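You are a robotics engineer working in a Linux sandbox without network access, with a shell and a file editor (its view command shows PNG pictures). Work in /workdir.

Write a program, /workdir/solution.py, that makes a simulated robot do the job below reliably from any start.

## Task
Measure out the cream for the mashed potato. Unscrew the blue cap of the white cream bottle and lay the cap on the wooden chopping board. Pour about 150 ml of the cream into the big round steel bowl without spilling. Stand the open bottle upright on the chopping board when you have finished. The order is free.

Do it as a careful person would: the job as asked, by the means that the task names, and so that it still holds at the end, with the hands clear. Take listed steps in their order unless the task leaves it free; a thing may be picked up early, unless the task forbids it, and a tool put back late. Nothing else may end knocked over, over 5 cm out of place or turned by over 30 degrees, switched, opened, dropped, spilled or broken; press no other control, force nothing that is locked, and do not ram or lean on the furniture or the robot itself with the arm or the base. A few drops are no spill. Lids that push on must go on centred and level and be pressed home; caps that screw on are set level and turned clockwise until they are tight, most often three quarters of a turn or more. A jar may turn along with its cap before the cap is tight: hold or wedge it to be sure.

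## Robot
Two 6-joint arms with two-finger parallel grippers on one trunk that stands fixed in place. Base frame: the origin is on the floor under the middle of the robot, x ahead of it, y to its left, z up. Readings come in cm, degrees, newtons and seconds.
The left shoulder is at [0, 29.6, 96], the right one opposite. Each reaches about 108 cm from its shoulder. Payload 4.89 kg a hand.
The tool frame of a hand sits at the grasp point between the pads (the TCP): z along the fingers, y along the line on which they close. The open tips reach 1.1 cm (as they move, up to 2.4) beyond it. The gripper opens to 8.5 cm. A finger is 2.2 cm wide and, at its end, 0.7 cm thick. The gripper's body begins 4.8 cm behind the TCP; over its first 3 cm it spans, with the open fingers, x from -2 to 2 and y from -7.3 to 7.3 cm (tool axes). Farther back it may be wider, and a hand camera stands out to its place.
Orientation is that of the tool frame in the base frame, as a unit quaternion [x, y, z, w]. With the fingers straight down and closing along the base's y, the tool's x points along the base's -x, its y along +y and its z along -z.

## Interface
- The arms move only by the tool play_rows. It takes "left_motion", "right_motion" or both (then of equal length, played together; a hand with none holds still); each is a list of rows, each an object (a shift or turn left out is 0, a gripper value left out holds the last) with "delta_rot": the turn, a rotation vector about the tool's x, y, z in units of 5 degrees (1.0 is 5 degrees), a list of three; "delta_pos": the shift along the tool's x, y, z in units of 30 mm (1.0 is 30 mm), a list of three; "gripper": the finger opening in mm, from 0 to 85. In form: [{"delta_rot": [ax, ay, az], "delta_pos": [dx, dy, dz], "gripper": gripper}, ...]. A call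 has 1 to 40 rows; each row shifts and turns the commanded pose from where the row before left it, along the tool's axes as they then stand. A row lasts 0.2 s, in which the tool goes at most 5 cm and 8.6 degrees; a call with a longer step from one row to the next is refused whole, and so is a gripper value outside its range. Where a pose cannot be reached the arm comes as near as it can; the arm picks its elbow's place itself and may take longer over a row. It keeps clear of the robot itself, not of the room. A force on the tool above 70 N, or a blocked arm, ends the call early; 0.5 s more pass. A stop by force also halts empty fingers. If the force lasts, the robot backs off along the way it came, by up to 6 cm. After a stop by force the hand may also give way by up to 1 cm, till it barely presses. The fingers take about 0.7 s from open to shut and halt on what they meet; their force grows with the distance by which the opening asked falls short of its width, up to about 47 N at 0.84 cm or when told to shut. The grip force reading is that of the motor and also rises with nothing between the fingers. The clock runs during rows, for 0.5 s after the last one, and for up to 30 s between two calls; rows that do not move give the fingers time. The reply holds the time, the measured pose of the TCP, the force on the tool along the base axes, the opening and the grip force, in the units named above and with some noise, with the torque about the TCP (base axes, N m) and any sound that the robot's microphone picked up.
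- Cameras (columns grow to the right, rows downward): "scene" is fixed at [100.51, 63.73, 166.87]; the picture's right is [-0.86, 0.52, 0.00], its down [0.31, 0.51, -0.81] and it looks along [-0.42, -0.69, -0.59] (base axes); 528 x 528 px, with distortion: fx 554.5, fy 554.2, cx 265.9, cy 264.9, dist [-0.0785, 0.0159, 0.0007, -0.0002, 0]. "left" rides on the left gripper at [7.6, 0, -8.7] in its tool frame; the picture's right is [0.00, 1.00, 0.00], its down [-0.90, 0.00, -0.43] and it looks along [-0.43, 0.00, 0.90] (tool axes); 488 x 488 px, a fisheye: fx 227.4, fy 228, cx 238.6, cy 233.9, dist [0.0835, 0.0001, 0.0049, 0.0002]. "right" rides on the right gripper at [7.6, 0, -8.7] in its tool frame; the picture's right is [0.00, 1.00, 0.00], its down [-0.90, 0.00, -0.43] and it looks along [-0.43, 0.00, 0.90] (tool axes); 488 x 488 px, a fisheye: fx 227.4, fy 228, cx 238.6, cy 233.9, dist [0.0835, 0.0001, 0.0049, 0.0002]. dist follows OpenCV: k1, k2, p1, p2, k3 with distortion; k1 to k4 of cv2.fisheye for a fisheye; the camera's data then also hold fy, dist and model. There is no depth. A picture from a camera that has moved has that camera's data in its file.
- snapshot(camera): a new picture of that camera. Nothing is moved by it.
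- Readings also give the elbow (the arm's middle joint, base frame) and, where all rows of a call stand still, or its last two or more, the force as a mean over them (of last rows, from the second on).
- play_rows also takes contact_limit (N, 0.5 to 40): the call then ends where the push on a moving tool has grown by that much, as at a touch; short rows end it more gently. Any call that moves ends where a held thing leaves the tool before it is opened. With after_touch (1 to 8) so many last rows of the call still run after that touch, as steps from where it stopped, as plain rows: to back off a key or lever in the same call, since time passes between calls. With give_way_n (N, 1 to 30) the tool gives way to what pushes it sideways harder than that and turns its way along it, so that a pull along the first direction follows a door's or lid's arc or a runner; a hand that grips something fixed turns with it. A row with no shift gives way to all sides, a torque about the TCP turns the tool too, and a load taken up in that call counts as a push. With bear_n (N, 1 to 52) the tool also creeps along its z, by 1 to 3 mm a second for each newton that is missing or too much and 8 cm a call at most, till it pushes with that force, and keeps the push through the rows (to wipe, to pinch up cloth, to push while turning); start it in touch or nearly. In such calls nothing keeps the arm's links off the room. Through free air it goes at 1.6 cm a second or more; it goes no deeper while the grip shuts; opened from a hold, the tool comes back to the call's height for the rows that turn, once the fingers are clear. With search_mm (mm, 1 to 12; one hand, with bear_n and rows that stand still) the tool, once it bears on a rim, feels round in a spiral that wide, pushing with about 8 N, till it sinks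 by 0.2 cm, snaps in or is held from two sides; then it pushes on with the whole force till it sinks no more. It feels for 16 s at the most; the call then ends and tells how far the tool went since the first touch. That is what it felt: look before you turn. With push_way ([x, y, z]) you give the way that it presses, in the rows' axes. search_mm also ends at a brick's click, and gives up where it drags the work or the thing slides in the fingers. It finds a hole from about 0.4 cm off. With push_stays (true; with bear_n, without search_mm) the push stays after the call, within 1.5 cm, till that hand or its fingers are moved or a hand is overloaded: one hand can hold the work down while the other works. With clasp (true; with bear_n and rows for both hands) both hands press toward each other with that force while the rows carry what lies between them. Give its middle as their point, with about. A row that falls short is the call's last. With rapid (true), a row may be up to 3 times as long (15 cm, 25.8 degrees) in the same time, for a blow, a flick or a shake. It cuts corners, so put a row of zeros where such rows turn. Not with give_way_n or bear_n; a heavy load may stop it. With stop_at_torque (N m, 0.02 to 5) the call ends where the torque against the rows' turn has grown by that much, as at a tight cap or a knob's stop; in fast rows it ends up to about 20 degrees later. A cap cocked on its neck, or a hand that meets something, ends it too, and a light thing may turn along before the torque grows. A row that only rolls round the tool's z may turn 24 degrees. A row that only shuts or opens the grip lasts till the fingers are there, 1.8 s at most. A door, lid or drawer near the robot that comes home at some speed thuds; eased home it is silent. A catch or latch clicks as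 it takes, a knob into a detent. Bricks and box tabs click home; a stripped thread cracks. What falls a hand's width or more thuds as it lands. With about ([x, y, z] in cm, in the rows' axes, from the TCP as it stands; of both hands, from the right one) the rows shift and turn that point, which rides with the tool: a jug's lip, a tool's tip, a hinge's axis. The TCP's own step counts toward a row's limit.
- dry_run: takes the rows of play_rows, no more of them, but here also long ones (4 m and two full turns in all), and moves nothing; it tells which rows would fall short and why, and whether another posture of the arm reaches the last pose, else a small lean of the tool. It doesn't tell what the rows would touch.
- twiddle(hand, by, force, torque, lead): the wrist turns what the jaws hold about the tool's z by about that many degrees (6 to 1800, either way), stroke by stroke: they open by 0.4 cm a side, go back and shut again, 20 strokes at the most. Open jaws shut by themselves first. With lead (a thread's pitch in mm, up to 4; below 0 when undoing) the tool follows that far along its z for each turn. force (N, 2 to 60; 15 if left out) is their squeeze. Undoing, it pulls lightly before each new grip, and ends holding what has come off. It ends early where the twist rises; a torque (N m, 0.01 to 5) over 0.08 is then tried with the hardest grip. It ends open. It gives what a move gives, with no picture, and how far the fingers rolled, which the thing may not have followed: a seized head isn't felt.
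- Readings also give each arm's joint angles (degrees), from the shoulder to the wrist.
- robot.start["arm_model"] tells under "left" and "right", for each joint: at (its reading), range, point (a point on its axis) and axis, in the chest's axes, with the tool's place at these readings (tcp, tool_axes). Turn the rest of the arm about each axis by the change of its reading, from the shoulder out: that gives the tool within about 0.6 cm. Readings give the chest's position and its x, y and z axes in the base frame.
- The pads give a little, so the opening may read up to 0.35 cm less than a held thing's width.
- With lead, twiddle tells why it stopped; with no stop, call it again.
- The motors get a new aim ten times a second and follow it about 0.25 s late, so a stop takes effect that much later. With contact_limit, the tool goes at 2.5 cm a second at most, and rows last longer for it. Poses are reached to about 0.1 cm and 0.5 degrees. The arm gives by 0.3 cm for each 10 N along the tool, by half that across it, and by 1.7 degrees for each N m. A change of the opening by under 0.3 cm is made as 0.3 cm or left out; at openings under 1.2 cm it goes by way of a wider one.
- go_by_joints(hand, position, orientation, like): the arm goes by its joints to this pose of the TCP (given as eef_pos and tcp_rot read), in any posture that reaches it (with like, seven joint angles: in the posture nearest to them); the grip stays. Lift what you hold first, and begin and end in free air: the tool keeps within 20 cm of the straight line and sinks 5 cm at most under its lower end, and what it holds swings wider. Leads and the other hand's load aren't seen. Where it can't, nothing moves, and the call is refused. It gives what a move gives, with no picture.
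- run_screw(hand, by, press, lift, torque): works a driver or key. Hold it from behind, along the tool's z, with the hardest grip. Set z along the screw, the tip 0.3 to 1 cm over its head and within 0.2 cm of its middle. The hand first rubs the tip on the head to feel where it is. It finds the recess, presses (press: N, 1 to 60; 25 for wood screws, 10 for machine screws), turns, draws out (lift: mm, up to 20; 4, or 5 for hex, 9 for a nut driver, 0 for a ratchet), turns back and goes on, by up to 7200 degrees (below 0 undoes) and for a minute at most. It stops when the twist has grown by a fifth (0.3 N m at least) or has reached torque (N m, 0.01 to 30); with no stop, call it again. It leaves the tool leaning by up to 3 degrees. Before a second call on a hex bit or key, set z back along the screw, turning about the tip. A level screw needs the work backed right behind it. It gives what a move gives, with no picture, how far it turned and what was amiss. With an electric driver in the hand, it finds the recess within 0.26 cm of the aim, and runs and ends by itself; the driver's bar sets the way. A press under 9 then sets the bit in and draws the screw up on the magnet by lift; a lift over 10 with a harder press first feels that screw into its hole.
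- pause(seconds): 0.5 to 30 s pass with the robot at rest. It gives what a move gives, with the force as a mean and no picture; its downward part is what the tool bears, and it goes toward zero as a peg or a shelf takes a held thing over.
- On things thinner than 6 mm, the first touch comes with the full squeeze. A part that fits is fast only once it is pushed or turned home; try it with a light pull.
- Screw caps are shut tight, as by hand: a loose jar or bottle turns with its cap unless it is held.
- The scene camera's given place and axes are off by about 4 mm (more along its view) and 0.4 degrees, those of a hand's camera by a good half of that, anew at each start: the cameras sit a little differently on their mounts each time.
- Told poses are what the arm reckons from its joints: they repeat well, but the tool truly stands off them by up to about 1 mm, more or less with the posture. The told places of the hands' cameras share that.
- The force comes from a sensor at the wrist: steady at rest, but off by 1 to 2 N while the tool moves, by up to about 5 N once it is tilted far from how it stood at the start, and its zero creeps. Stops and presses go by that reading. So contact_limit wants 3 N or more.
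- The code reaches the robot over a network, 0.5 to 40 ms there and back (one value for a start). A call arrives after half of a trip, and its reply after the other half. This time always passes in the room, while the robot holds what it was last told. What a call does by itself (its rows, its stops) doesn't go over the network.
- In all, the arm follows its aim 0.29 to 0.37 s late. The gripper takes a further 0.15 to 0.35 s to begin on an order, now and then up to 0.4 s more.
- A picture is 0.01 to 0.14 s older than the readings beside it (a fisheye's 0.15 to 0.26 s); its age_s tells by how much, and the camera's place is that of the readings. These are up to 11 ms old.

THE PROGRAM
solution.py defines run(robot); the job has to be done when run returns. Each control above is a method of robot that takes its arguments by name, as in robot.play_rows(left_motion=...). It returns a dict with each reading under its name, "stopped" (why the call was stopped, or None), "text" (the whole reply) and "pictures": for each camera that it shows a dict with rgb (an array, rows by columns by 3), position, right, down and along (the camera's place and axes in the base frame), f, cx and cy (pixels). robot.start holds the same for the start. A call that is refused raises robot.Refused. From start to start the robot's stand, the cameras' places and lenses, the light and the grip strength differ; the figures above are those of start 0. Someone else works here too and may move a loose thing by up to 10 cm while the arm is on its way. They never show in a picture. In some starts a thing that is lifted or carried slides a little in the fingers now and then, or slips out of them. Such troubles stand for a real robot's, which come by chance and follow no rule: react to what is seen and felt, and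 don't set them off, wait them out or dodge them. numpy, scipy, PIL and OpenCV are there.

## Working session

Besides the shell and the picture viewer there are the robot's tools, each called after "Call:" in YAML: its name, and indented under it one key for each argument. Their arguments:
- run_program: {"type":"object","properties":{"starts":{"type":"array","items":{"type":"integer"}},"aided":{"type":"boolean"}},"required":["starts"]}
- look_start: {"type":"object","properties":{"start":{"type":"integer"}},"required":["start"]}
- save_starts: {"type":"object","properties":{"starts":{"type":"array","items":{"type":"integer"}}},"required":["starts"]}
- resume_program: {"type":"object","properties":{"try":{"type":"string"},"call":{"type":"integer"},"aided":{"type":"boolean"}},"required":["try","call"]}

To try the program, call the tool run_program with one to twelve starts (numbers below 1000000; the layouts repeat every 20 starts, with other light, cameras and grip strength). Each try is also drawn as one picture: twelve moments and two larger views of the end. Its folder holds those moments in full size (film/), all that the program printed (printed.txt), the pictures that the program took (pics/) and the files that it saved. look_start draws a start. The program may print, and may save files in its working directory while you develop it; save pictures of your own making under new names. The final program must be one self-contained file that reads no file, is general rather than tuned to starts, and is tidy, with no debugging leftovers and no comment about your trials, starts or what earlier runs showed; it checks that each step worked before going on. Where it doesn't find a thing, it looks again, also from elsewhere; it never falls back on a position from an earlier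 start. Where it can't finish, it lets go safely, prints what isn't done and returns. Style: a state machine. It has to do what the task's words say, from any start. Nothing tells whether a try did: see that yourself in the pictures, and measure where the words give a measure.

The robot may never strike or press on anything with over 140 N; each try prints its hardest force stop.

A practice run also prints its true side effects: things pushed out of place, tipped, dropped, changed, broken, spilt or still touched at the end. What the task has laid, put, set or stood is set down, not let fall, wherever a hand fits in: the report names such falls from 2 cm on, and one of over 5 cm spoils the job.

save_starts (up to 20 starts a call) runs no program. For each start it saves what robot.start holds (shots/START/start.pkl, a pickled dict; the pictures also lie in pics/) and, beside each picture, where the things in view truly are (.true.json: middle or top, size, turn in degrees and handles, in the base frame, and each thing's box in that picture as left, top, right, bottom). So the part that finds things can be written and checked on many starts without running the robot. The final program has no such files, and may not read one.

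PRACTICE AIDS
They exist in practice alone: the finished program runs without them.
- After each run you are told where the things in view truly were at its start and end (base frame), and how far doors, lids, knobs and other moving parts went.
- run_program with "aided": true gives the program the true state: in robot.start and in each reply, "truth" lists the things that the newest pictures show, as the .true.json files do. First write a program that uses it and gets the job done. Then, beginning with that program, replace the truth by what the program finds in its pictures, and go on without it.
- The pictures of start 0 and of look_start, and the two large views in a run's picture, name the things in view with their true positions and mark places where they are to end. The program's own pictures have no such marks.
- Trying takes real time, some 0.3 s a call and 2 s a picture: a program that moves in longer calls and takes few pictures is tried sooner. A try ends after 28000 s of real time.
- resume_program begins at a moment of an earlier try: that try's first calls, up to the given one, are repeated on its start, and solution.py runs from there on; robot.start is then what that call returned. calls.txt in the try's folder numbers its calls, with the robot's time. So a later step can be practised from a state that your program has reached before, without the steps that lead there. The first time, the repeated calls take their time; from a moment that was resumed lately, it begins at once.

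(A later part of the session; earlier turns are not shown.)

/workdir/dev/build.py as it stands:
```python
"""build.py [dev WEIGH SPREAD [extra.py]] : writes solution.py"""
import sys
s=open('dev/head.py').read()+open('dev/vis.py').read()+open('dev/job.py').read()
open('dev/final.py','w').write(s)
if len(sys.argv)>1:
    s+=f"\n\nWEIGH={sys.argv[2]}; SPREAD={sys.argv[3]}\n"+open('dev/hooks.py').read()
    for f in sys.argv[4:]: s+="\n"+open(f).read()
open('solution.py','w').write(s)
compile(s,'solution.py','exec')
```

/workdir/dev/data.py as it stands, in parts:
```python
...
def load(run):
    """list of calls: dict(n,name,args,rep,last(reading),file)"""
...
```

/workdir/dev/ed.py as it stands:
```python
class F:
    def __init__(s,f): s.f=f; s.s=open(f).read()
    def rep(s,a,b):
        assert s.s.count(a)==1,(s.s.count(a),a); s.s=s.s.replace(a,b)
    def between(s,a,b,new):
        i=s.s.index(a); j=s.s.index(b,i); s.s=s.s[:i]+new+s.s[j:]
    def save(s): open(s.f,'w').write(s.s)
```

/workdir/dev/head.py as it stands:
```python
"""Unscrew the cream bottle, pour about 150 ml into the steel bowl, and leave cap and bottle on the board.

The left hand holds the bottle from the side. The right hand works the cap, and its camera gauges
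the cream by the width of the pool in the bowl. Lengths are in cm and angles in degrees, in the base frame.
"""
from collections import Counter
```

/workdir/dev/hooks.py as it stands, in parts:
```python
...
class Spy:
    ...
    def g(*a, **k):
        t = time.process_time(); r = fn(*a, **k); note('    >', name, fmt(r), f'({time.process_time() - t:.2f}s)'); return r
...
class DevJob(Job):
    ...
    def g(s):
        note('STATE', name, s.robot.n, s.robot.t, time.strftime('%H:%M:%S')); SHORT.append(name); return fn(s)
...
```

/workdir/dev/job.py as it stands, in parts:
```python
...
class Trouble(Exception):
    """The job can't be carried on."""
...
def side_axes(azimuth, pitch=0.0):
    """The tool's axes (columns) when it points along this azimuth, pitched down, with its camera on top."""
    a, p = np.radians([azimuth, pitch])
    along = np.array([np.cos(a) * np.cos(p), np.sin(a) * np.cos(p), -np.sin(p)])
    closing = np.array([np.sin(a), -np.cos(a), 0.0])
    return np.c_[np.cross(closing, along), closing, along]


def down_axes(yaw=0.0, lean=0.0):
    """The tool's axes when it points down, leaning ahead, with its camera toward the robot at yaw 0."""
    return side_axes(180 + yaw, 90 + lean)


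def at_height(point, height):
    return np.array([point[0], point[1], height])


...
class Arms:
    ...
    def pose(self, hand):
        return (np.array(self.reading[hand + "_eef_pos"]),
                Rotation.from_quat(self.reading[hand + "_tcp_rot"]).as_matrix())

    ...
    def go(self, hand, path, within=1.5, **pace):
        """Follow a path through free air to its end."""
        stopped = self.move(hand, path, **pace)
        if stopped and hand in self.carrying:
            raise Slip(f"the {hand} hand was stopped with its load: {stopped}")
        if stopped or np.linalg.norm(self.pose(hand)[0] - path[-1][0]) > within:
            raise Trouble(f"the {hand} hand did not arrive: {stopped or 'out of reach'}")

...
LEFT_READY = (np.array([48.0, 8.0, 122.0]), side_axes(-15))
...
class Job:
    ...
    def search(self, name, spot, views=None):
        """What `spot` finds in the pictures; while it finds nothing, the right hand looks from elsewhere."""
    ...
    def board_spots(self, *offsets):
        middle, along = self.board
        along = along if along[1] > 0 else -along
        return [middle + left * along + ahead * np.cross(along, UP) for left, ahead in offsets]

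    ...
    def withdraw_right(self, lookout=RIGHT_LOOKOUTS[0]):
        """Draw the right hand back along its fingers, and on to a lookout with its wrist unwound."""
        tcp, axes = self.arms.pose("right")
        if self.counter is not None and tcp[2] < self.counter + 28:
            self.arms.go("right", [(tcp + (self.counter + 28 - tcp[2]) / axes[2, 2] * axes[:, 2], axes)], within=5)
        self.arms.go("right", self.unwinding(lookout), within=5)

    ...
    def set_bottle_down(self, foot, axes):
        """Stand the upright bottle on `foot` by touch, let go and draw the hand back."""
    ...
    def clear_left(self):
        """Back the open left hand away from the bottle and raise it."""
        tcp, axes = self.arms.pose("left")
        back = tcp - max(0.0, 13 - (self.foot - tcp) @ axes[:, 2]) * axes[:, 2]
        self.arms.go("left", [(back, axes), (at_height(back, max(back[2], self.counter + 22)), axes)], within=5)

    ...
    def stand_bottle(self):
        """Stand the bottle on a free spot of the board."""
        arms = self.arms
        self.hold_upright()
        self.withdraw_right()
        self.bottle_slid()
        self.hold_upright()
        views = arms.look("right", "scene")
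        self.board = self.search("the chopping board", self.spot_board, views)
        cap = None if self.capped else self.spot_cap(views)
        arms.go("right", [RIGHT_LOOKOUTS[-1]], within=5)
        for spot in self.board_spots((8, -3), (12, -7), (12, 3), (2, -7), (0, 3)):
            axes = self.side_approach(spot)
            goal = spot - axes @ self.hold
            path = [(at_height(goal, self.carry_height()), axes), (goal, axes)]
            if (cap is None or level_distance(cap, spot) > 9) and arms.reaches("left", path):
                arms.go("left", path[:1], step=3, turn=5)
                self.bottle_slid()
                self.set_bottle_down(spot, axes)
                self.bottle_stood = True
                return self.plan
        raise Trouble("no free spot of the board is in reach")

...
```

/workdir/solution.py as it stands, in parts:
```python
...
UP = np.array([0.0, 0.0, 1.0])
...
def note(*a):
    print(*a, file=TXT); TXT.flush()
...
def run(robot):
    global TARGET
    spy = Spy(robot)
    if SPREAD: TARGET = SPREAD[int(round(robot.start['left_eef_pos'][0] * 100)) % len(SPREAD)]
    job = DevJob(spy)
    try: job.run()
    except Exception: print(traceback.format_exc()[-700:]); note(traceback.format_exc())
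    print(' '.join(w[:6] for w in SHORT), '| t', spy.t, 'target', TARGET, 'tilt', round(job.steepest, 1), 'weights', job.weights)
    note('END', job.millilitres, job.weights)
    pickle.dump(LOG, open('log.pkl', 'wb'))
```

Call:
run_program:
  starts: [13,17,19,20,21,23,24,25,26,27,28,29]
  aided: true

```text
start 13: the program ran to its end; ended at 250 s after 206 calls; force stops 0; side effects: none; picture: runs/008_start13/film.png
truly, at the start (base frame, cm): cream bottle middle [60.8, -3.5, 98.7], turned 65.0 degrees; steel mixing bowl middle [63.0, 27.0, 95.9], turned 90.0 degrees; chopping board top [63.0, -29.8, 93.2], turned 90.0 degrees; cream cap middle [60.8, -3.5, 107.0], turned 65.0 degrees; end-grain chopping board middle [63.0, -29.8, 91.6], turned 88.0 degrees; salt mill head middle [68.5, -2.0, 102.2], turned to 0.0 degrees (shut 0.0, open 360.0); pepper mill head middle [75.8, -2.8, 102.2], turned to 0.0 degrees (shut 0.0, open 360.0); salt mill middle [68.5, -2.0, 94.9], turned 90.0 degrees; pepper mill middle [75.8, -2.8, 94.9], turned 90.0 degrees
truly, at the end (base frame, cm): cream bottle middle [62.9, -21.7, 102.0], turned 49.0 degrees; steel mixing bowl middle [63.0, 27.0, 95.9], turned 90.0 degrees; chopping board top [63.0, -29.8, 93.2], turned 90.0 degrees; salt mill head middle [68.5, -2.0, 102.2], turned to 0.0 degrees (shut 0.0, open 360.0); salt mill middle [68.5, -2.0, 94.9], turned 90.0 degrees; end-grain chopping board middle [63.0, -29.8, 91.6], turned 88.0 degrees; pepper mill head middle [75.8, -2.8, 102.2], turned to 0.0 degrees (shut 0.0, open 360.0); cream cap middle [62.6, -37.0, 94.0], turned -33.0 degrees; pepper mill middle [75.8, -2.8, 94.9], turned 90.0 degrees; butter block middle [65.0, -58.2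, 93.2]
truly, parts that move: salt mill head turns from 0 (shut) to 360 (open) degrees: 0 at the start, 0 to 0 on the way, 0 at the end; pepper mill head turns from 0 (shut) to 360 (open) degrees: 0 at the start, 0 to 0 on the way, 0 at the end
All done. The bowl holds about 156 ml.
survey take_b unscre lay_ca lift_b aim lift_b aim pour measur top_up measur stand_ check | t 249.8 target 150.0 tilt 80.8 weights [[4.03, 3.9, 4.06], [2.6, 2.38, 2.77]]

start 17: the program ran to its end; ended at 232 s after 198 calls; force stops 0; side effects: none; picture: runs/008_start17/film.png
truly, at the start (base frame, cm): cream bottle middle [65.8, -3.5, 98.7], turned 65.0 degrees; steel mixing bowl middle [68.0, 27.0, 95.9], turned 90.0 degrees; chopping board top [68.0, -29.8, 93.2], turned 90.0 degrees; cream cap middle [65.8, -3.5, 107.0], turned 65.0 degrees; salt mill head middle [73.5, -2.0, 102.2], turned to 0.0 degrees (shut 0.0, open 360.0); end-grain chopping board middle [68.0, -29.8, 91.6], turned 88.0 degrees; salt mill middle [73.5, -2.0, 94.9], turned 90.0 degrees
truly, at the end (base frame, cm): cream bottle middle [65.8, -22.6, 102.0], turned 54.0 degrees; steel mixing bowl middle [68.0, 27.0, 95.9], turned 90.0 degrees; chopping board top [68.0, -29.8, 93.2], turned 90.0 degrees; salt mill head middle [73.5, -2.0, 102.2], turned to 0.0 degrees (shut 0.0, open 360.0); end-grain chopping board middle [68.0, -29.8, 91.6], turned 88.0 degrees; salt mill middle [73.5, -2.0, 94.9], turned 90.0 degrees; cream cap middle [67.6, -37.5, 94.0], turned -48.0 degrees; pepper mill head middle [80.8, -2.8, 102.2], turned to 0.0 degrees (shut 0.0, open 360.0); pepper mill middle [80.8, -2.8, 94.9], turned 90.0 degrees
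truly, parts that move: salt mill head turns from 0 (shut) to 360 (open) degrees: 0 at the start, 0 to 0 on the way, 0 at the end; pepper mill head turns from 0 (shut) to 360 (open) degrees: 0 at the start, 0 to 0 on the way, 0 at the end
All done. The bowl holds about 150 ml.
survey take_b unscre lay_ca lift_b aim lift_b aim pour measur stand_ check | t 231.6 target 150.0 tilt 81.5 weights [[4.28, 4.21, 4.05], [2.79, 2.62, 2.33]]

start 19: the program ran to its end; ended at 262 s after 229 calls; force stops 0; side effects: none; picture: runs/008_start19/film.png
truly, at the start (base frame, cm): cream bottle middle [65.8, -3.5, 98.7], turned 65.0 degrees; steel mixing bowl middle [68.0, 27.0, 95.9], turned 90.0 degrees; chopping board top [68.0, -29.8, 93.2], turned 90.0 degrees; cream cap middle [65.8, -3.5, 107.0], turned 65.0 degrees
truly, at the end (base frame, cm): cream bottle middle [65.9, -22.3, 102.0], turned 59.0 degrees; steel mixing bowl middle [68.0, 27.0, 95.9], turned 90.0 degrees; chopping board top [68.0, -29.8, 93.2], turned 90.0 degrees; salt mill head middle [73.5, -2.0, 102.2], turned to 0.0 degrees (shut 0.0, open 360.0); end-grain chopping board middle [68.0, -29.8, 91.6], turned 88.0 degrees; salt mill middle [73.5, -2.0, 94.9], turned 90.0 degrees; cream cap middle [67.5, -37.1, 94.0], turned -49.0 degrees; pepper mill head middle [80.8, -2.8, 102.2], turned to 0.0 degrees (shut 0.0, open 360.0); pepper mill middle [80.8, -2.8, 94.9], turned 90.0 degrees
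truly, parts that move: salt mill head turns from 0 (shut) to 360 (open) degrees: 0 at the start, 0 to 0 on the way, 0 at the end; pepper mill head turns from 0 (shut) to 360 (open) degrees: 0 at the start, 0 to 0 on the way, 0 at the end
All done. The bowl holds about 148 ml.
survey take_b unscre lay_ca lift_b aim lift_b take_b lift_b aim pour measur stand_ check | t 261.5 target 150.0 tilt 85.6 weights [[3.31, 3.34, 3.21], [1.93, 1.86, 1.6]]

start 20: the program ran to its end; ended at 229 s after 203 calls; force stops 0; side effects: none; picture: runs/008_start20/film.png
truly, at the start (base frame, cm): cream bottle middle [65.8, -8.5, 98.7], turned 65.0 degrees; steel mixing bowl middle [68.0, 22.0, 95.9], turned 90.0 degrees; chopping board top [68.0, -34.8, 93.2], turned 90.0 degrees; cream cap middle [65.8, -8.5, 107.0], turned 65.0 degrees
truly, at the end (base frame, cm): cream bottle middle [66.0, -27.1, 102.0], turned 52.0 degrees; steel mixing bowl middle [68.0, 22.0, 95.9], turned 90.0 degrees; chopping board top [68.0, -34.8, 93.2], turned 90.0 degrees; salt mill head middle [73.5, -7.0, 102.2], turned to 0.0 degrees (shut 0.0, open 360.0); salt mill middle [73.5, -7.0, 94.9], turned 90.0 degrees; end-grain chopping board middle [68.0, -34.8, 91.6], turned 88.0 degrees; cream cap middle [67.0, -42.0, 94.0], turned -47.0 degrees; pepper mill head middle [80.8, -7.8, 102.2], turned to 0.0 degrees (shut 0.0, open 360.0); pepper mill middle [80.8, -7.8, 94.9], turned 90.0 degrees
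truly, parts that move: salt mill head turns from 0 (shut) to 360 (open) degrees: 0 at the start, 0 to 0 on the way, 0 at the end; pepper mill head turns from 0 (shut) to 360 (open) degrees: 0 at the start, 0 to 0 on the way, 0 at the end
All done. The bowl holds about 163 ml.
survey take_b unscre lay_ca lift_b aim lift_b aim pour measur stand_ check | t 228.8 target 150.0 tilt 86.2 weights [[3.65, 3.25, 3.61], [1.82, 1.7, 1.69]]

start 21: the program ran to its end; ended at 231 s after 200 calls; force stops 0; side effects: none; picture: runs/008_start21/film.png
truly, at the start (base frame, cm): cream bottle middle [60.8, -3.5, 98.7], turned 65.0 degrees; steel mixing bowl middle [63.0, 27.0, 95.9], turned 90.0 degrees; chopping board top [63.0, -29.8, 93.2], turned 90.0 degrees; cream cap middle [60.8, -3.5, 107.0], turned 65.0 degrees; end-grain chopping board middle [63.0, -29.8, 91.6], turned 88.0 degrees; salt mill head middle [68.5, -2.0, 102.2], turned to 0.0 degrees (shut 0.0, open 360.0); pepper mill head middle [75.8, -2.8, 102.2], turned to 0.0 degrees (shut 0.0, open 360.0); salt mill middle [68.5, -2.0, 94.9], turned 90.0 degrees; pepper mill middle [75.8, -2.8, 94.9], turned 90.0 degrees
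truly, at the end (base frame, cm): cream bottle middle [60.5, -21.6, 102.0], turned 53.0 degrees; steel mixing bowl middle [63.0, 27.0, 95.9], turned 90.0 degrees; chopping board top [63.0, -29.8, 93.2], turned 90.0 degrees; salt mill head middle [68.5, -2.0, 102.2], turned to 0.0 degrees (shut 0.0, open 360.0); salt mill middle [68.5, -2.0, 94.9], turned 90.0 degrees; end-grain chopping board middle [63.0, -29.8, 91.6], turned 88.0 degrees; pepper mill head middle [75.8, -2.8, 102.2], turned to 0.0 degrees (shut 0.0, open 360.0); cream cap middle [62.9, -37.0, 94.0], turned -46.0 degrees; pepper mill middle [75.8, -2.8, 94.9], turned 90.0 degrees; butter block middle [65.0, -58.2, 93.2]
truly, parts that move: salt mill head turns from 0 (shut) to 360 (open) degrees: 0 at the start, 0 to 0 on the way, 0 at the end; pepper mill head turns from 0 (shut) to 360 (open) degrees: 0 at the start, 0 to 0 on the way, 0 at the end
All done. The bowl holds about 148 ml.
survey take_b unscre lay_ca lift_b aim lift_b aim pour measur stand_ check | t 230.7 target 150.0 tilt 84.7 weights [[3.26, 3.49, 3.72], [2.56, 2.11, 1.81]]

start 23: the program ran to its end; ended at 236 s after 198 calls; force stops 0; side effects: none; picture: runs/008_start23/film.png
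truly, at the start (base frame, cm): cream bottle middle [65.8, -3.5, 98.7], turned 65.0 degrees; steel mixing bowl middle [68.0, 27.0, 95.9], turned 90.0 degrees; chopping board top [68.0, -29.8, 93.2], turned 90.0 degrees; cream cap middle [65.8, -3.5, 107.0], turned 65.0 degrees
truly, at the end (base frame, cm): cream bottle middle [66.3, -22.5, 102.0], turned 54.0 degrees; steel mixing bowl middle [68.0, 27.0, 95.9], turned 90.0 degrees; chopping board top [68.0, -29.8, 93.2], turned 90.0 degrees; salt mill head middle [73.5, -2.0, 102.2], turned to 0.0 degrees (shut 0.0, open 360.0); end-grain chopping board middle [68.0, -29.8, 91.6], turned 88.0 degrees; salt mill middle [73.5, -2.0, 94.9], turned 90.0 degrees; cream cap middle [68.2, -37.5, 94.0], turned -46.0 degrees; pepper mill head middle [80.8, -2.8, 102.2], turned to 0.0 degrees (shut 0.0, open 360.0); pepper mill middle [80.8, -2.8, 94.9], turned 90.0 degrees
truly, parts that move: salt mill head turns from 0 (shut) to 360 (open) degrees: 0 at the start, 0 to 0 on the way, 0 at the end; pepper mill head turns from 0 (shut) to 360 (open) degrees: 0 at the start, 0 to 0 on the way, 0 at the end
All done. The bowl holds about 146 ml.
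survey take_b unscre lay_ca lift_b aim lift_b aim pour measur stand_ check | t 236.1 target 150.0 tilt 79.2 weights [[4.28, 4.48, 3.95], [2.57, 2.85, 2.97]]

start 24: the program ran to its end; ended at 237 s after 204 calls; force stops 0; side effects: none; picture: runs/008_start24/film.png
truly, at the start (base frame, cm): cream bottle middle [65.8, -8.5, 98.7], turned 65.0 degrees; steel mixing bowl middle [68.0, 22.0, 95.9], turned 90.0 degrees; chopping board top [68.0, -34.8, 93.2], turned 90.0 degrees; cream cap middle [65.8, -8.5, 107.0], turned 65.0 degrees; salt mill head middle [73.5, -7.0, 102.2], turned to 0.0 degrees (shut 0.0, open 360.0); end-grain chopping board middle [68.0, -34.8, 91.6], turned 88.0 degrees; salt mill middle [73.5, -7.0, 94.9], turned 90.0 degrees; pepper mill head middle [80.8, -7.8, 102.2], turned to 0.0 degrees (shut 0.0, open 360.0); pepper mill middle [80.8, -7.8, 94.9], turned 90.0 degrees
truly, at the end (base frame, cm): cream bottle middle [66.2, -28.1, 102.0], turned 55.0 degrees; steel mixing bowl middle [68.0, 22.0, 95.9], turned 90.0 degrees; chopping board top [68.0, -34.8, 93.2], turned 90.0 degrees; salt mill head middle [73.5, -7.0, 102.2], turned to 0.0 degrees (shut 0.0, open 360.0); end-grain chopping board middle [68.0, -34.8, 91.6], turned 88.0 degrees; salt mill middle [73.5, -7.0, 94.9], turned 90.0 degrees; cream cap middle [67.9, -42.6, 94.0], turned -49.0 degrees; pepper mill head middle [80.8, -7.8, 102.2], turned to 0.0 degrees (shut 0.0, open 360.0); pepper mill middle [80.8, -7.8, 94.9], turned 90.0 degrees
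truly, parts that move: salt mill head turns from 0 (shut) to 360 (open) degrees: 0 at the start, 0 to 0 on the way, 0 at the end; pepper mill head turns from 0 (shut) to 360 (open) degrees: 0 at the start, 0 to 0 on the way, 0 at the end
All done. The bowl holds about 154 ml.
survey take_b unscre lay_ca lift_b aim lift_b aim pour measur top_up measur stand_ check | t 237.0 target 150.0 tilt 78.9 weights [[4.46, 4.35, 4.38], [2.7, 2.59, 3.28]]

start 25: the program ran to its end; ended at 242 s after 201 calls; force stops 0; side effects: none; picture: runs/008_start25/film.png
truly, at the start (base frame, cm): cream bottle middle [60.8, -3.5, 98.7], turned 65.0 degrees; steel mixing bowl middle [63.0, 27.0, 95.9], turned 90.0 degrees; chopping board top [63.0, -29.8, 93.2], turned 90.0 degrees; cream cap middle [60.8, -3.5, 107.0], turned 65.0 degrees; salt mill head middle [68.5, -2.0, 102.2], turned to 0.0 degrees (shut 0.0, open 360.0); salt mill middle [68.5, -2.0, 94.9], turned 90.0 degrees; pepper mill head middle [75.8, -2.8, 102.2], turned to 0.0 degrees (shut 0.0, open 360.0)
truly, at the end (base frame, cm): cream bottle middle [61.1, -21.9, 102.0], turned 53.0 degrees; steel mixing bowl middle [63.0, 27.0, 95.9], turned 90.0 degrees; chopping board top [63.0, -29.8, 93.2], turned 90.0 degrees; salt mill head middle [68.5, -2.0, 102.2], turned to 0.0 degrees (shut 0.0, open 360.0); salt mill middle [68.5, -2.0, 94.9], turned 90.0 degrees; end-grain chopping board middle [63.0, -29.8, 91.6], turned 88.0 degrees; pepper mill head middle [75.8, -2.8, 102.2], turned to 0.0 degrees (shut 0.0, open 360.0); cream cap middle [62.5, -36.4, 94.0], turned -64.0 degrees; pepper mill middle [75.8, -2.8, 94.9], turned 90.0 degrees; butter block middle [65.0, -58.2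, 93.2]
truly, parts that move: salt mill head turns from 0 (shut) to 360 (open) degrees: 0 at the start, 0 to 0 on the way, 0 at the end; pepper mill head turns from 0 (shut) to 360 (open) degrees: 0 at the start, 0 to 0 on the way, 0 at the end
All done. The bowl holds about 156 ml.
survey take_b unscre lay_ca lift_b aim lift_b aim pour measur stand_ check | t 242.0 target 150.0 tilt 81.4 weights [[3.88, 4.12, 4.3], [2.23, 2.61, 2.55]]

start 26: the program ran to its end; ended at 235 s after 205 calls; force stops 0; side effects: none; picture: runs/008_start26/film.png
truly, at the start (base frame, cm): cream bottle middle [70.8, -3.5, 98.7], turned 65.0 degrees; steel mixing bowl middle [73.0, 27.0, 95.9], turned 90.0 degrees; chopping board top [73.0, -29.8, 93.2], turned 90.0 degrees; cream cap middle [70.8, -3.5, 107.0], turned 65.0 degrees; end-grain chopping board middle [73.0, -29.8, 91.6], turned 87.0 degrees; salt mill head middle [78.5, -2.0, 102.2], turned to 0.0 degrees (shut 0.0, open 360.0)
truly, at the end (base frame, cm): cream bottle middle [71.6, -22.0, 102.0], turned 55.0 degrees; steel mixing bowl middle [73.0, 27.0, 95.9], turned 90.0 degrees; chopping board top [73.0, -29.8, 93.2], turned 90.0 degrees; salt mill head middle [78.5, -2.0, 102.2], turned to 0.0 degrees (shut 0.0, open 360.0); end-grain chopping board middle [73.0, -29.8, 91.6], turned 88.0 degrees; salt mill middle [78.5, -2.0, 94.9], turned 90.0 degrees; cream cap middle [74.5, -36.4, 94.0], turned -46.0 degrees; pepper mill head middle [85.8, -2.8, 102.2], turned to 0.0 degrees (shut 0.0, open 360.0); pepper mill middle [85.8, -2.8, 94.9], turned 90.0 degrees
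truly, parts that move: salt mill head turns from 0 (shut) to 360 (open) degrees: 0 at the start, 0 to 0 on the way, 0 at the end; pepper mill head turns from 0 (shut) to 360 (open) degrees: 0 at the start, 0 to 0 on the way, 0 at the end
All done. The bowl holds about 154 ml.
survey take_b unscre lay_ca lift_b aim lift_b aim pour measur top_up measur stand_ check | t 234.9 target 150.0 tilt 80.8 weights [[3.96, 3.94, 4.39], [2.97, 2.44, 2.61]]

start 27: the program ran to its end; ended at 232 s after 198 calls; force stops 0; side effects: none; picture: runs/008_start27/film.png
truly, at the start (base frame, cm): cream bottle middle [65.8, -3.5, 98.7], turned 65.0 degrees; steel mixing bowl middle [68.0, 27.0, 95.9], turned 90.0 degrees; chopping board top [68.0, -29.8, 93.2], turned 90.0 degrees; cream cap middle [65.8, -3.5, 107.0], turned 65.0 degrees
truly, at the end (base frame, cm): cream bottle middle [66.1, -22.2, 102.0], turned 55.0 degrees; steel mixing bowl middle [68.0, 27.0, 95.9], turned 90.0 degrees; chopping board top [68.0, -29.8, 93.2], turned 90.0 degrees; salt mill head middle [73.5, -2.0, 102.2], turned to 0.0 degrees (shut 0.0, open 360.0); end-grain chopping board middle [68.0, -29.8, 91.6], turned 87.0 degrees; salt mill middle [73.5, -2.0, 94.9], turned 90.0 degrees; cream cap middle [67.5, -37.0, 94.0], turned -45.0 degrees; pepper mill head middle [80.8, -2.8, 102.2], turned to 0.0 degrees (shut 0.0, open 360.0); pepper mill middle [80.8, -2.8, 94.9], turned 90.0 degrees
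truly, parts that move: salt mill head turns from 0 (shut) to 360 (open) degrees: 0 at the start, 0 to 0 on the way, 0 at the end; pepper mill head turns from 0 (shut) to 360 (open) degrees: 0 at the start, 0 to 0 on the way, 0 at the end
All done. The bowl holds about 148 ml.
survey take_b unscre lay_ca lift_b aim lift_b aim pour measur stand_ check | t 232.1 target 150.0 tilt 82.5 weights [[3.17, 4.04, 4.06], [2.35, 1.89, 2.82]]

start 28: the program ran to its end; ended at 258 s after 229 calls; force stops 0; side effects: none; picture: runs/008_start28/film.png
truly, at the start (base frame, cm): cream bottle middle [65.8, -8.5, 98.7], turned 65.0 degrees; steel mixing bowl middle [68.0, 22.0, 95.9], turned 90.0 degrees; chopping board top [68.0, -34.8, 93.2], turned 90.0 degrees; cream cap middle [65.8, -8.5, 107.0], turned 65.0 degrees; salt mill head middle [73.5, -7.0, 102.2], turned to 0.0 degrees (shut 0.0, open 360.0); end-grain chopping board middle [68.0, -34.8, 91.6], turned 87.0 degrees; salt mill middle [73.5, -7.0, 94.9], turned 90.0 degrees
truly, at the end (base frame, cm): cream bottle middle [65.8, -27.6, 102.0], turned 52.0 degrees; steel mixing bowl middle [68.0, 22.0, 95.9], turned 90.0 degrees; chopping board top [68.0, -34.8, 93.2], turned 90.0 degrees; salt mill head middle [73.5, -7.0, 102.2], turned to 0.0 degrees (shut 0.0, open 360.0); end-grain chopping board middle [68.0, -34.8, 91.6], turned 88.0 degrees; salt mill middle [73.5, -7.0, 94.9], turned 90.0 degrees; cream cap middle [66.9, -42.0, 94.0], turned -48.0 degrees; pepper mill head middle [80.8, -7.8, 102.2], turned to 0.0 degrees (shut 0.0, open 360.0); pepper mill middle [80.8, -7.8, 94.9], turned 90.0 degrees
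truly, parts that move: salt mill head turns from 0 (shut) to 360 (open) degrees: 0 at the start, 0 to 0 on the way, 0 at the end; pepper mill head turns from 0 (shut) to 360 (open) degrees: 0 at the start, 0 to 0 on the way, 0 at the end
All done. The bowl holds about 161 ml.
survey take_b unscre lay_ca lift_b aim lift_b take_b lift_b aim pour measur stand_ check | t 258.0 target 150.0 tilt 84.9 weights [[3.91, 3.74, 3.18], [2.17, 2.25, 2.02]]

start 29: the program ran to its end; ended at 240 s after 201 calls; force stops 0; side effects: none; picture: runs/008_start29/film.png
truly, at the start (base frame, cm): cream bottle middle [60.8, -3.5, 98.7], turned 65.0 degrees; steel mixing bowl middle [63.0, 27.0, 95.9], turned 90.0 degrees; chopping board top [63.0, -29.8, 93.2], turned 90.0 degrees; cream cap middle [60.8, -3.5, 107.0], turned 65.0 degrees; salt mill head middle [68.5, -2.0, 102.2], turned to 0.0 degrees (shut 0.0, open 360.0); salt mill middle [68.5, -2.0, 94.9], turned 90.0 degrees; pepper mill head middle [75.8, -2.8, 102.2], turned to 0.0 degrees (shut 0.0, open 360.0)
truly, at the end (base frame, cm): cream bottle middle [60.4, -21.7, 102.0], turned 52.0 degrees; steel mixing bowl middle [63.0, 27.0, 95.9], turned 90.0 degrees; chopping board top [63.0, -29.8, 93.2], turned 90.0 degrees; salt mill head middle [68.5, -2.0, 102.2], turned to 0.0 degrees (shut 0.0, open 360.0); salt mill middle [68.5, -2.0, 94.9], turned 90.0 degrees; end-grain chopping board middle [63.0, -29.8, 91.6], turned 88.0 degrees; cream cap middle [62.0, -36.4, 94.0], turned -46.0 degrees; pepper mill head middle [75.8, -2.8, 102.2], turned to 0.0 degrees (shut 0.0, open 360.0); pepper mill middle [75.8, -2.8, 94.9], turned 90.0 degrees; butter block middle [65.0, -58.2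, 93.2]
truly, parts that move: salt mill head turns from 0 (shut) to 360 (open) degrees: 0 at the start, 0 to 0 on the way, 0 at the end; pepper mill head turns from 0 (shut) to 360 (open) degrees: 0 at the start, 0 to 0 on the way, 0 at the end
All done. The bowl holds about 146 ml.
survey take_b unscre lay_ca lift_b aim lift_b aim pour measur stand_ check | t 240.0 target 150.0 tilt 85.6 weights [[3.29, 3.24, 3.48], [1.77, 1.62, 1.96]]
```

```bash
cd /workdir && python - <<'EOF'
import re,glob,numpy as np,ast
d=[];g=[]
for f in sorted(glob.glob('runs/008_*/printed.txt')):
    t=open(f).read(); ml=float(re.search(r'about (\d+) ml',t).group(1)); w=ast.literal_eval(re.search(r'weights (.*)',t).group(1))
    a=(np.mean(w[0])-np.mean(w[1]))/9.81*1000; b=(np.median(w[0])-np.median(w[1]))/9.81*1000
    d.append((a,b)); g.append(ml); print(f[5:17],ml,round(a),round(b))
d=np.array(d); print(np.mean(g),d.mean(0),d.std(0)/np.sqrt(len(d)))
EOF
for s in 13 20 24 26 28 29; do echo == $s; grep -E "GAUGE|STATE (top_up|measure)" runs/008_start$s/trace.txt | grep -v " 0.0$" | awk '{if($1=="GAUGE") printf "%s:%.0f ", $4,$5; else printf "| %s ", $2}'; echo; done
```

```text
008_start13/ 156.0 144 146
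008_start17/ 150.0 163 162
008_start19/ 148.0 152 148
008_start20/ 163.0 180 195
008_start21/ 148.0 136 141
008_start23/ 146.0 147 146
008_start24/ 154.0 157 171
008_start25/ 156.0 167 160
008_start26/ 154.0 145 138
008_start27/ 148.0 143 172
008_start28/ 161.0 149 160
008_start29/ 146.0 158 155
152.5 [153.41488277 157.74719674] [3.40437615 4.47104693]
== 13
75.0:20 76.9:47 78.3:83 79.3:90 80.1:137 | measure 64.1:132 64.1:131 64.1:131 | top_up | measure 64.8:156 64.8:159 64.8:154 
== 20
80.0:20 81.9:44 83.4:82 84.4:104 85.0:118 85.6:133 86.2:143 | measure 70.2:165 70.2:163 70.2:163 
== 24
75.0:45 76.5:81 77.5:97 78.2:154 | measure 62.2:134 62.2:133 62.2:132 | top_up | measure 62.9:159 62.9:154 62.9:149 
== 26
75.0:20 76.9:46 78.3:66 79.5:94 80.3:142 | measure 64.3:138 64.3:145 64.3:137 | top_up | measure 64.8:157 64.8:154 64.8:152 
== 28
80.0:28 81.7:68 82.9:97 83.7:118 84.3:132 84.9:168 | measure 68.9:164 68.9:161 68.9:161 
== 29
80.0:20 81.9:54 83.2:75 84.3:98 85.0:117 85.6:158 | measure 69.6:149 69.6:145 69.6:146 
```

View /workdir/runs/008_start26/film.png

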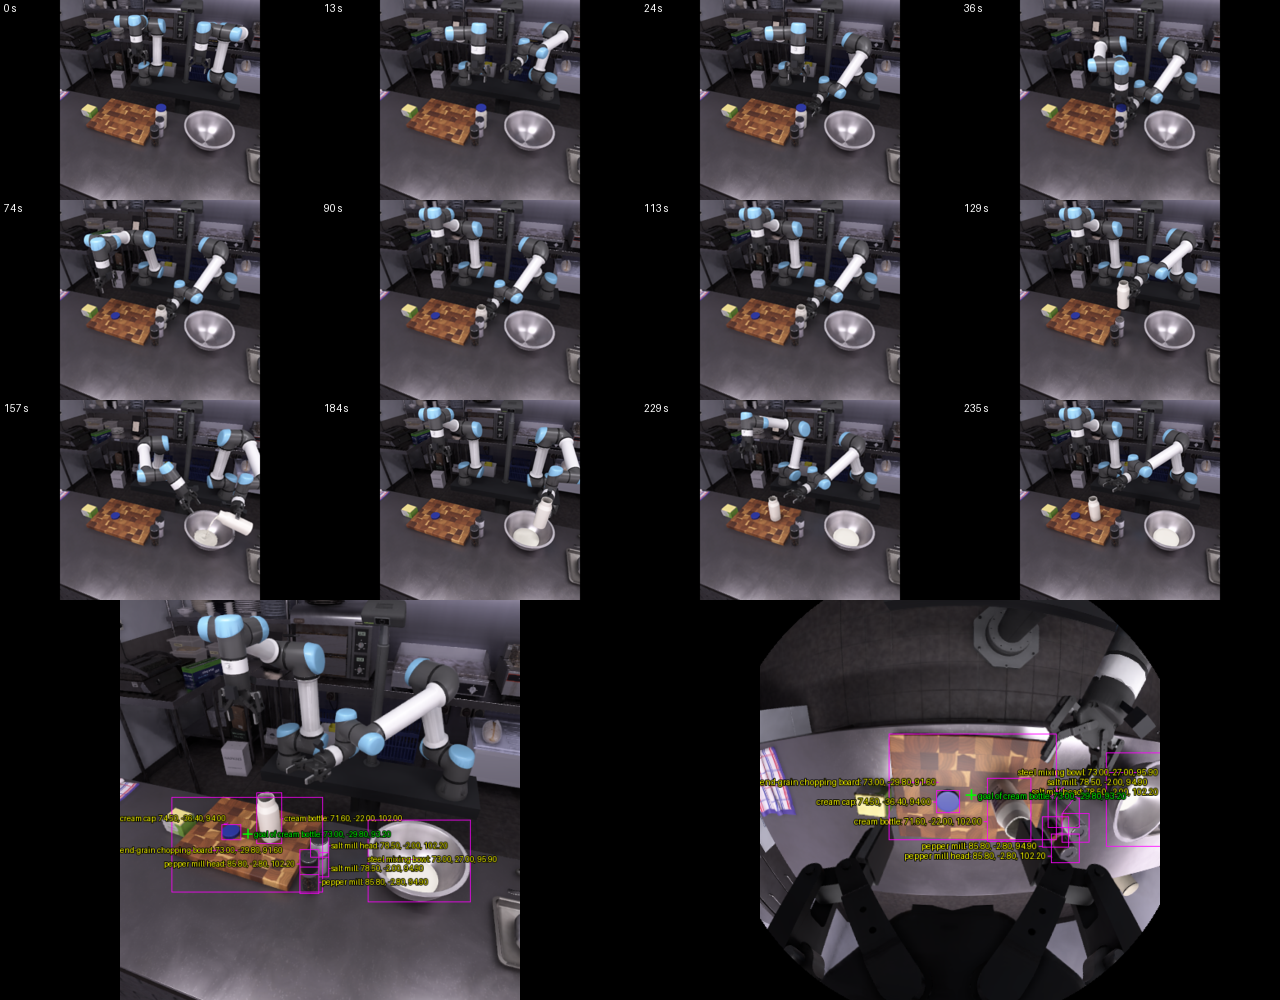

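```bash
cd /workdir && ls shots | tr '\n' ' ' && cat > /tmp/e2.py <<'EOF'
import sys; sys.path.insert(0,'dev')
from ed import F
f=F('dev/job.py')
f.rep('self.board_spots((8, -3), (12, -7), (12, 3), (2, -7), (0, 3))','self.board_spots((5, -2), (10, -5), (12, 3), (2, -7), (0, 3))')
f.save()
EOF
python /tmp/e2.py
python - <<'EOF'
import pickle
keys={}
for s in range(1,13):
    st=pickle.load(open(f'/workdir/shots/{s}/start.pkl','rb')); keys[s]=[round(v,1) for v in st['left_eef_pos']]
print(keys)
open('/workdir/dev/faults.py','w').write('KEYS='+repr(keys)+'''
_Base = DevJob
class DevJob(_Base):
    def __init__(s, robot):
        _Base.__init__(s, robot)
        p = np.array(robot.start['left_eef_pos']); s.case = min(KEYS, key=lambda k: np.linalg.norm(p - KEYS[k])); s.done = False
        print('CASE', s.case)
        a = s.arms
        if s.case == 8:
            r = a.reaches
            def once(h, p):
                if h == 'right' and not s.done: s.done = True; return False
                return r(h, p)
            a.reaches = once
        if s.case == 12:
            c = a.call
            def call(name, **k):
                if name == 'twiddle' and getattr(s, 'n', 0) < 2: s.n = getattr(s, 'n', 0) + 1; k['by'] = -40
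                return c(name, **k)
            a.call = call
    def unscrew(s):
        shift = {1: (-10, 0), 2: (0, 9), 3: (-7, 7), 4: (5, 8.5)}.get(s.case)
        if shift and not s.done:
            s.done = True; a = s.arms; old = s.foot.copy()
            s.withdraw_right(); tcp, axes = a.pose('left')
            new = old + [*shift, 0]
            a.go('left', [(tcp + 1.5 * UP, axes)], step=2)
            if s.case == 4: a.go('left', [(tcp + 1.5 * UP + [-1, 8.5, 0], side_axes(-35))], step=2); axes = side_axes(-35); a.go('left', [(at_height(new - axes @ s.hold, tcp[2] + 17), axes)][:0] or [(tcp + 1.5 * UP + [-1, 8.5, 0], axes)])
            if s.case in (2, 4): axes = side_axes(0)
            s.set_bottle_down(new, axes); s.clear_left()
            a.go('left', [LEFT_READY], within=5)
            note('MOVED', s.foot); s.foot = old
            return s.take_bottle
        return _Base.unscrew(s)
    def set_cap_down(s):
        a = s.arms
        if s.case in (5, 6, 9) and not s.done:
            s.done = True; tcp, axes = a.pose('right')
            if s.case == 5:
                a.go('right', [(tcp + [0, -12, 0], down_axes(120)), (tcp + [-9, -14, 4], down_axes(60)), (at_height(tcp + [-19, -14, 0], 95.5), down_axes(30))], within=5)
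            if s.case == 6: a.go('right', [(tcp + [0, -5.5, 0], axes)])
            if s.case == 9: a.go('right', [(tcp + [7, -9, 0], down_axes(120)), (at_height(tcp + [22, -14, 0], 104), down_axes(60)), (at_height(tcp + [22, -14, 0], 95), down_axes(60))], within=8)
            a.call('play_rows', right_motion=[{'gripper': 75}]); a.call('play_rows', right_motion=[{'gripper': 0}])
            a.go('right', [(a.pose('right')[0] + UP, a.pose('right')[1])])
        if s.case == 11 and not s.done:
            s.done = True; raise Trouble('injected')
        return _Base.set_cap_down(s)
    def gauge(s, *a):
        v = _Base.gauge(s, *a)
        if s.case == 7 and v and v > 50: raise Trouble('injected')
        if s.case == 10 and v and v > 50 and not s.done: s.done = True; return None
        return v
''')
EOF
python dev/build.py dev 0 "[]" dev/faults.py; grep -n "state.__name__" solution.py
```

```text
0 1 10 11 12 13 14 15 16 17 18 19 2 3 4 5 6 7 8 9 {1: [37.8, 8.9, 122.6], 2: [44.6, 16.1, 125.2], 3: [36.4, 13.4, 125.5], 4: [37.4, 10.1, 129.6], 5: [43.6, 18.7, 125.4], 6: [43.6, 18.8, 122.6], 7: [37.3, 10.6, 128.2], 8: [37.5, 9.9, 131.8], 9: [36.2, 13.9, 128.3], 10: [45.4, 13.9, 122.6], 11: [43.5, 18.9, 126.1], 12: [45.3, 14.2, 122.6]}
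567:                visits[state.__name__] += state != self.plan
568:                if visits[state.__name__] > MOST_VISITS:
569:                    raise Trouble(f"the step '{state.__name__}' keeps failing")
```

```bash
cd /workdir && python - <<'EOF'
import re
s=open('dev/faults.py').read()
i=s.index("            if s.case == 4: a.go"); j=s.index("            if s.case in (2, 4)")
s=s[:i]+s[j:]
s=s.replace("4: (5, 8.5)","4: (3, 8.5)").replace("axes = side_axes(0)","axes = side_axes(5)")
open('dev/faults.py','w').write(s)
EOF
python dev/build.py dev 0 "[]" dev/faults.py
```

```text
(no output)
```

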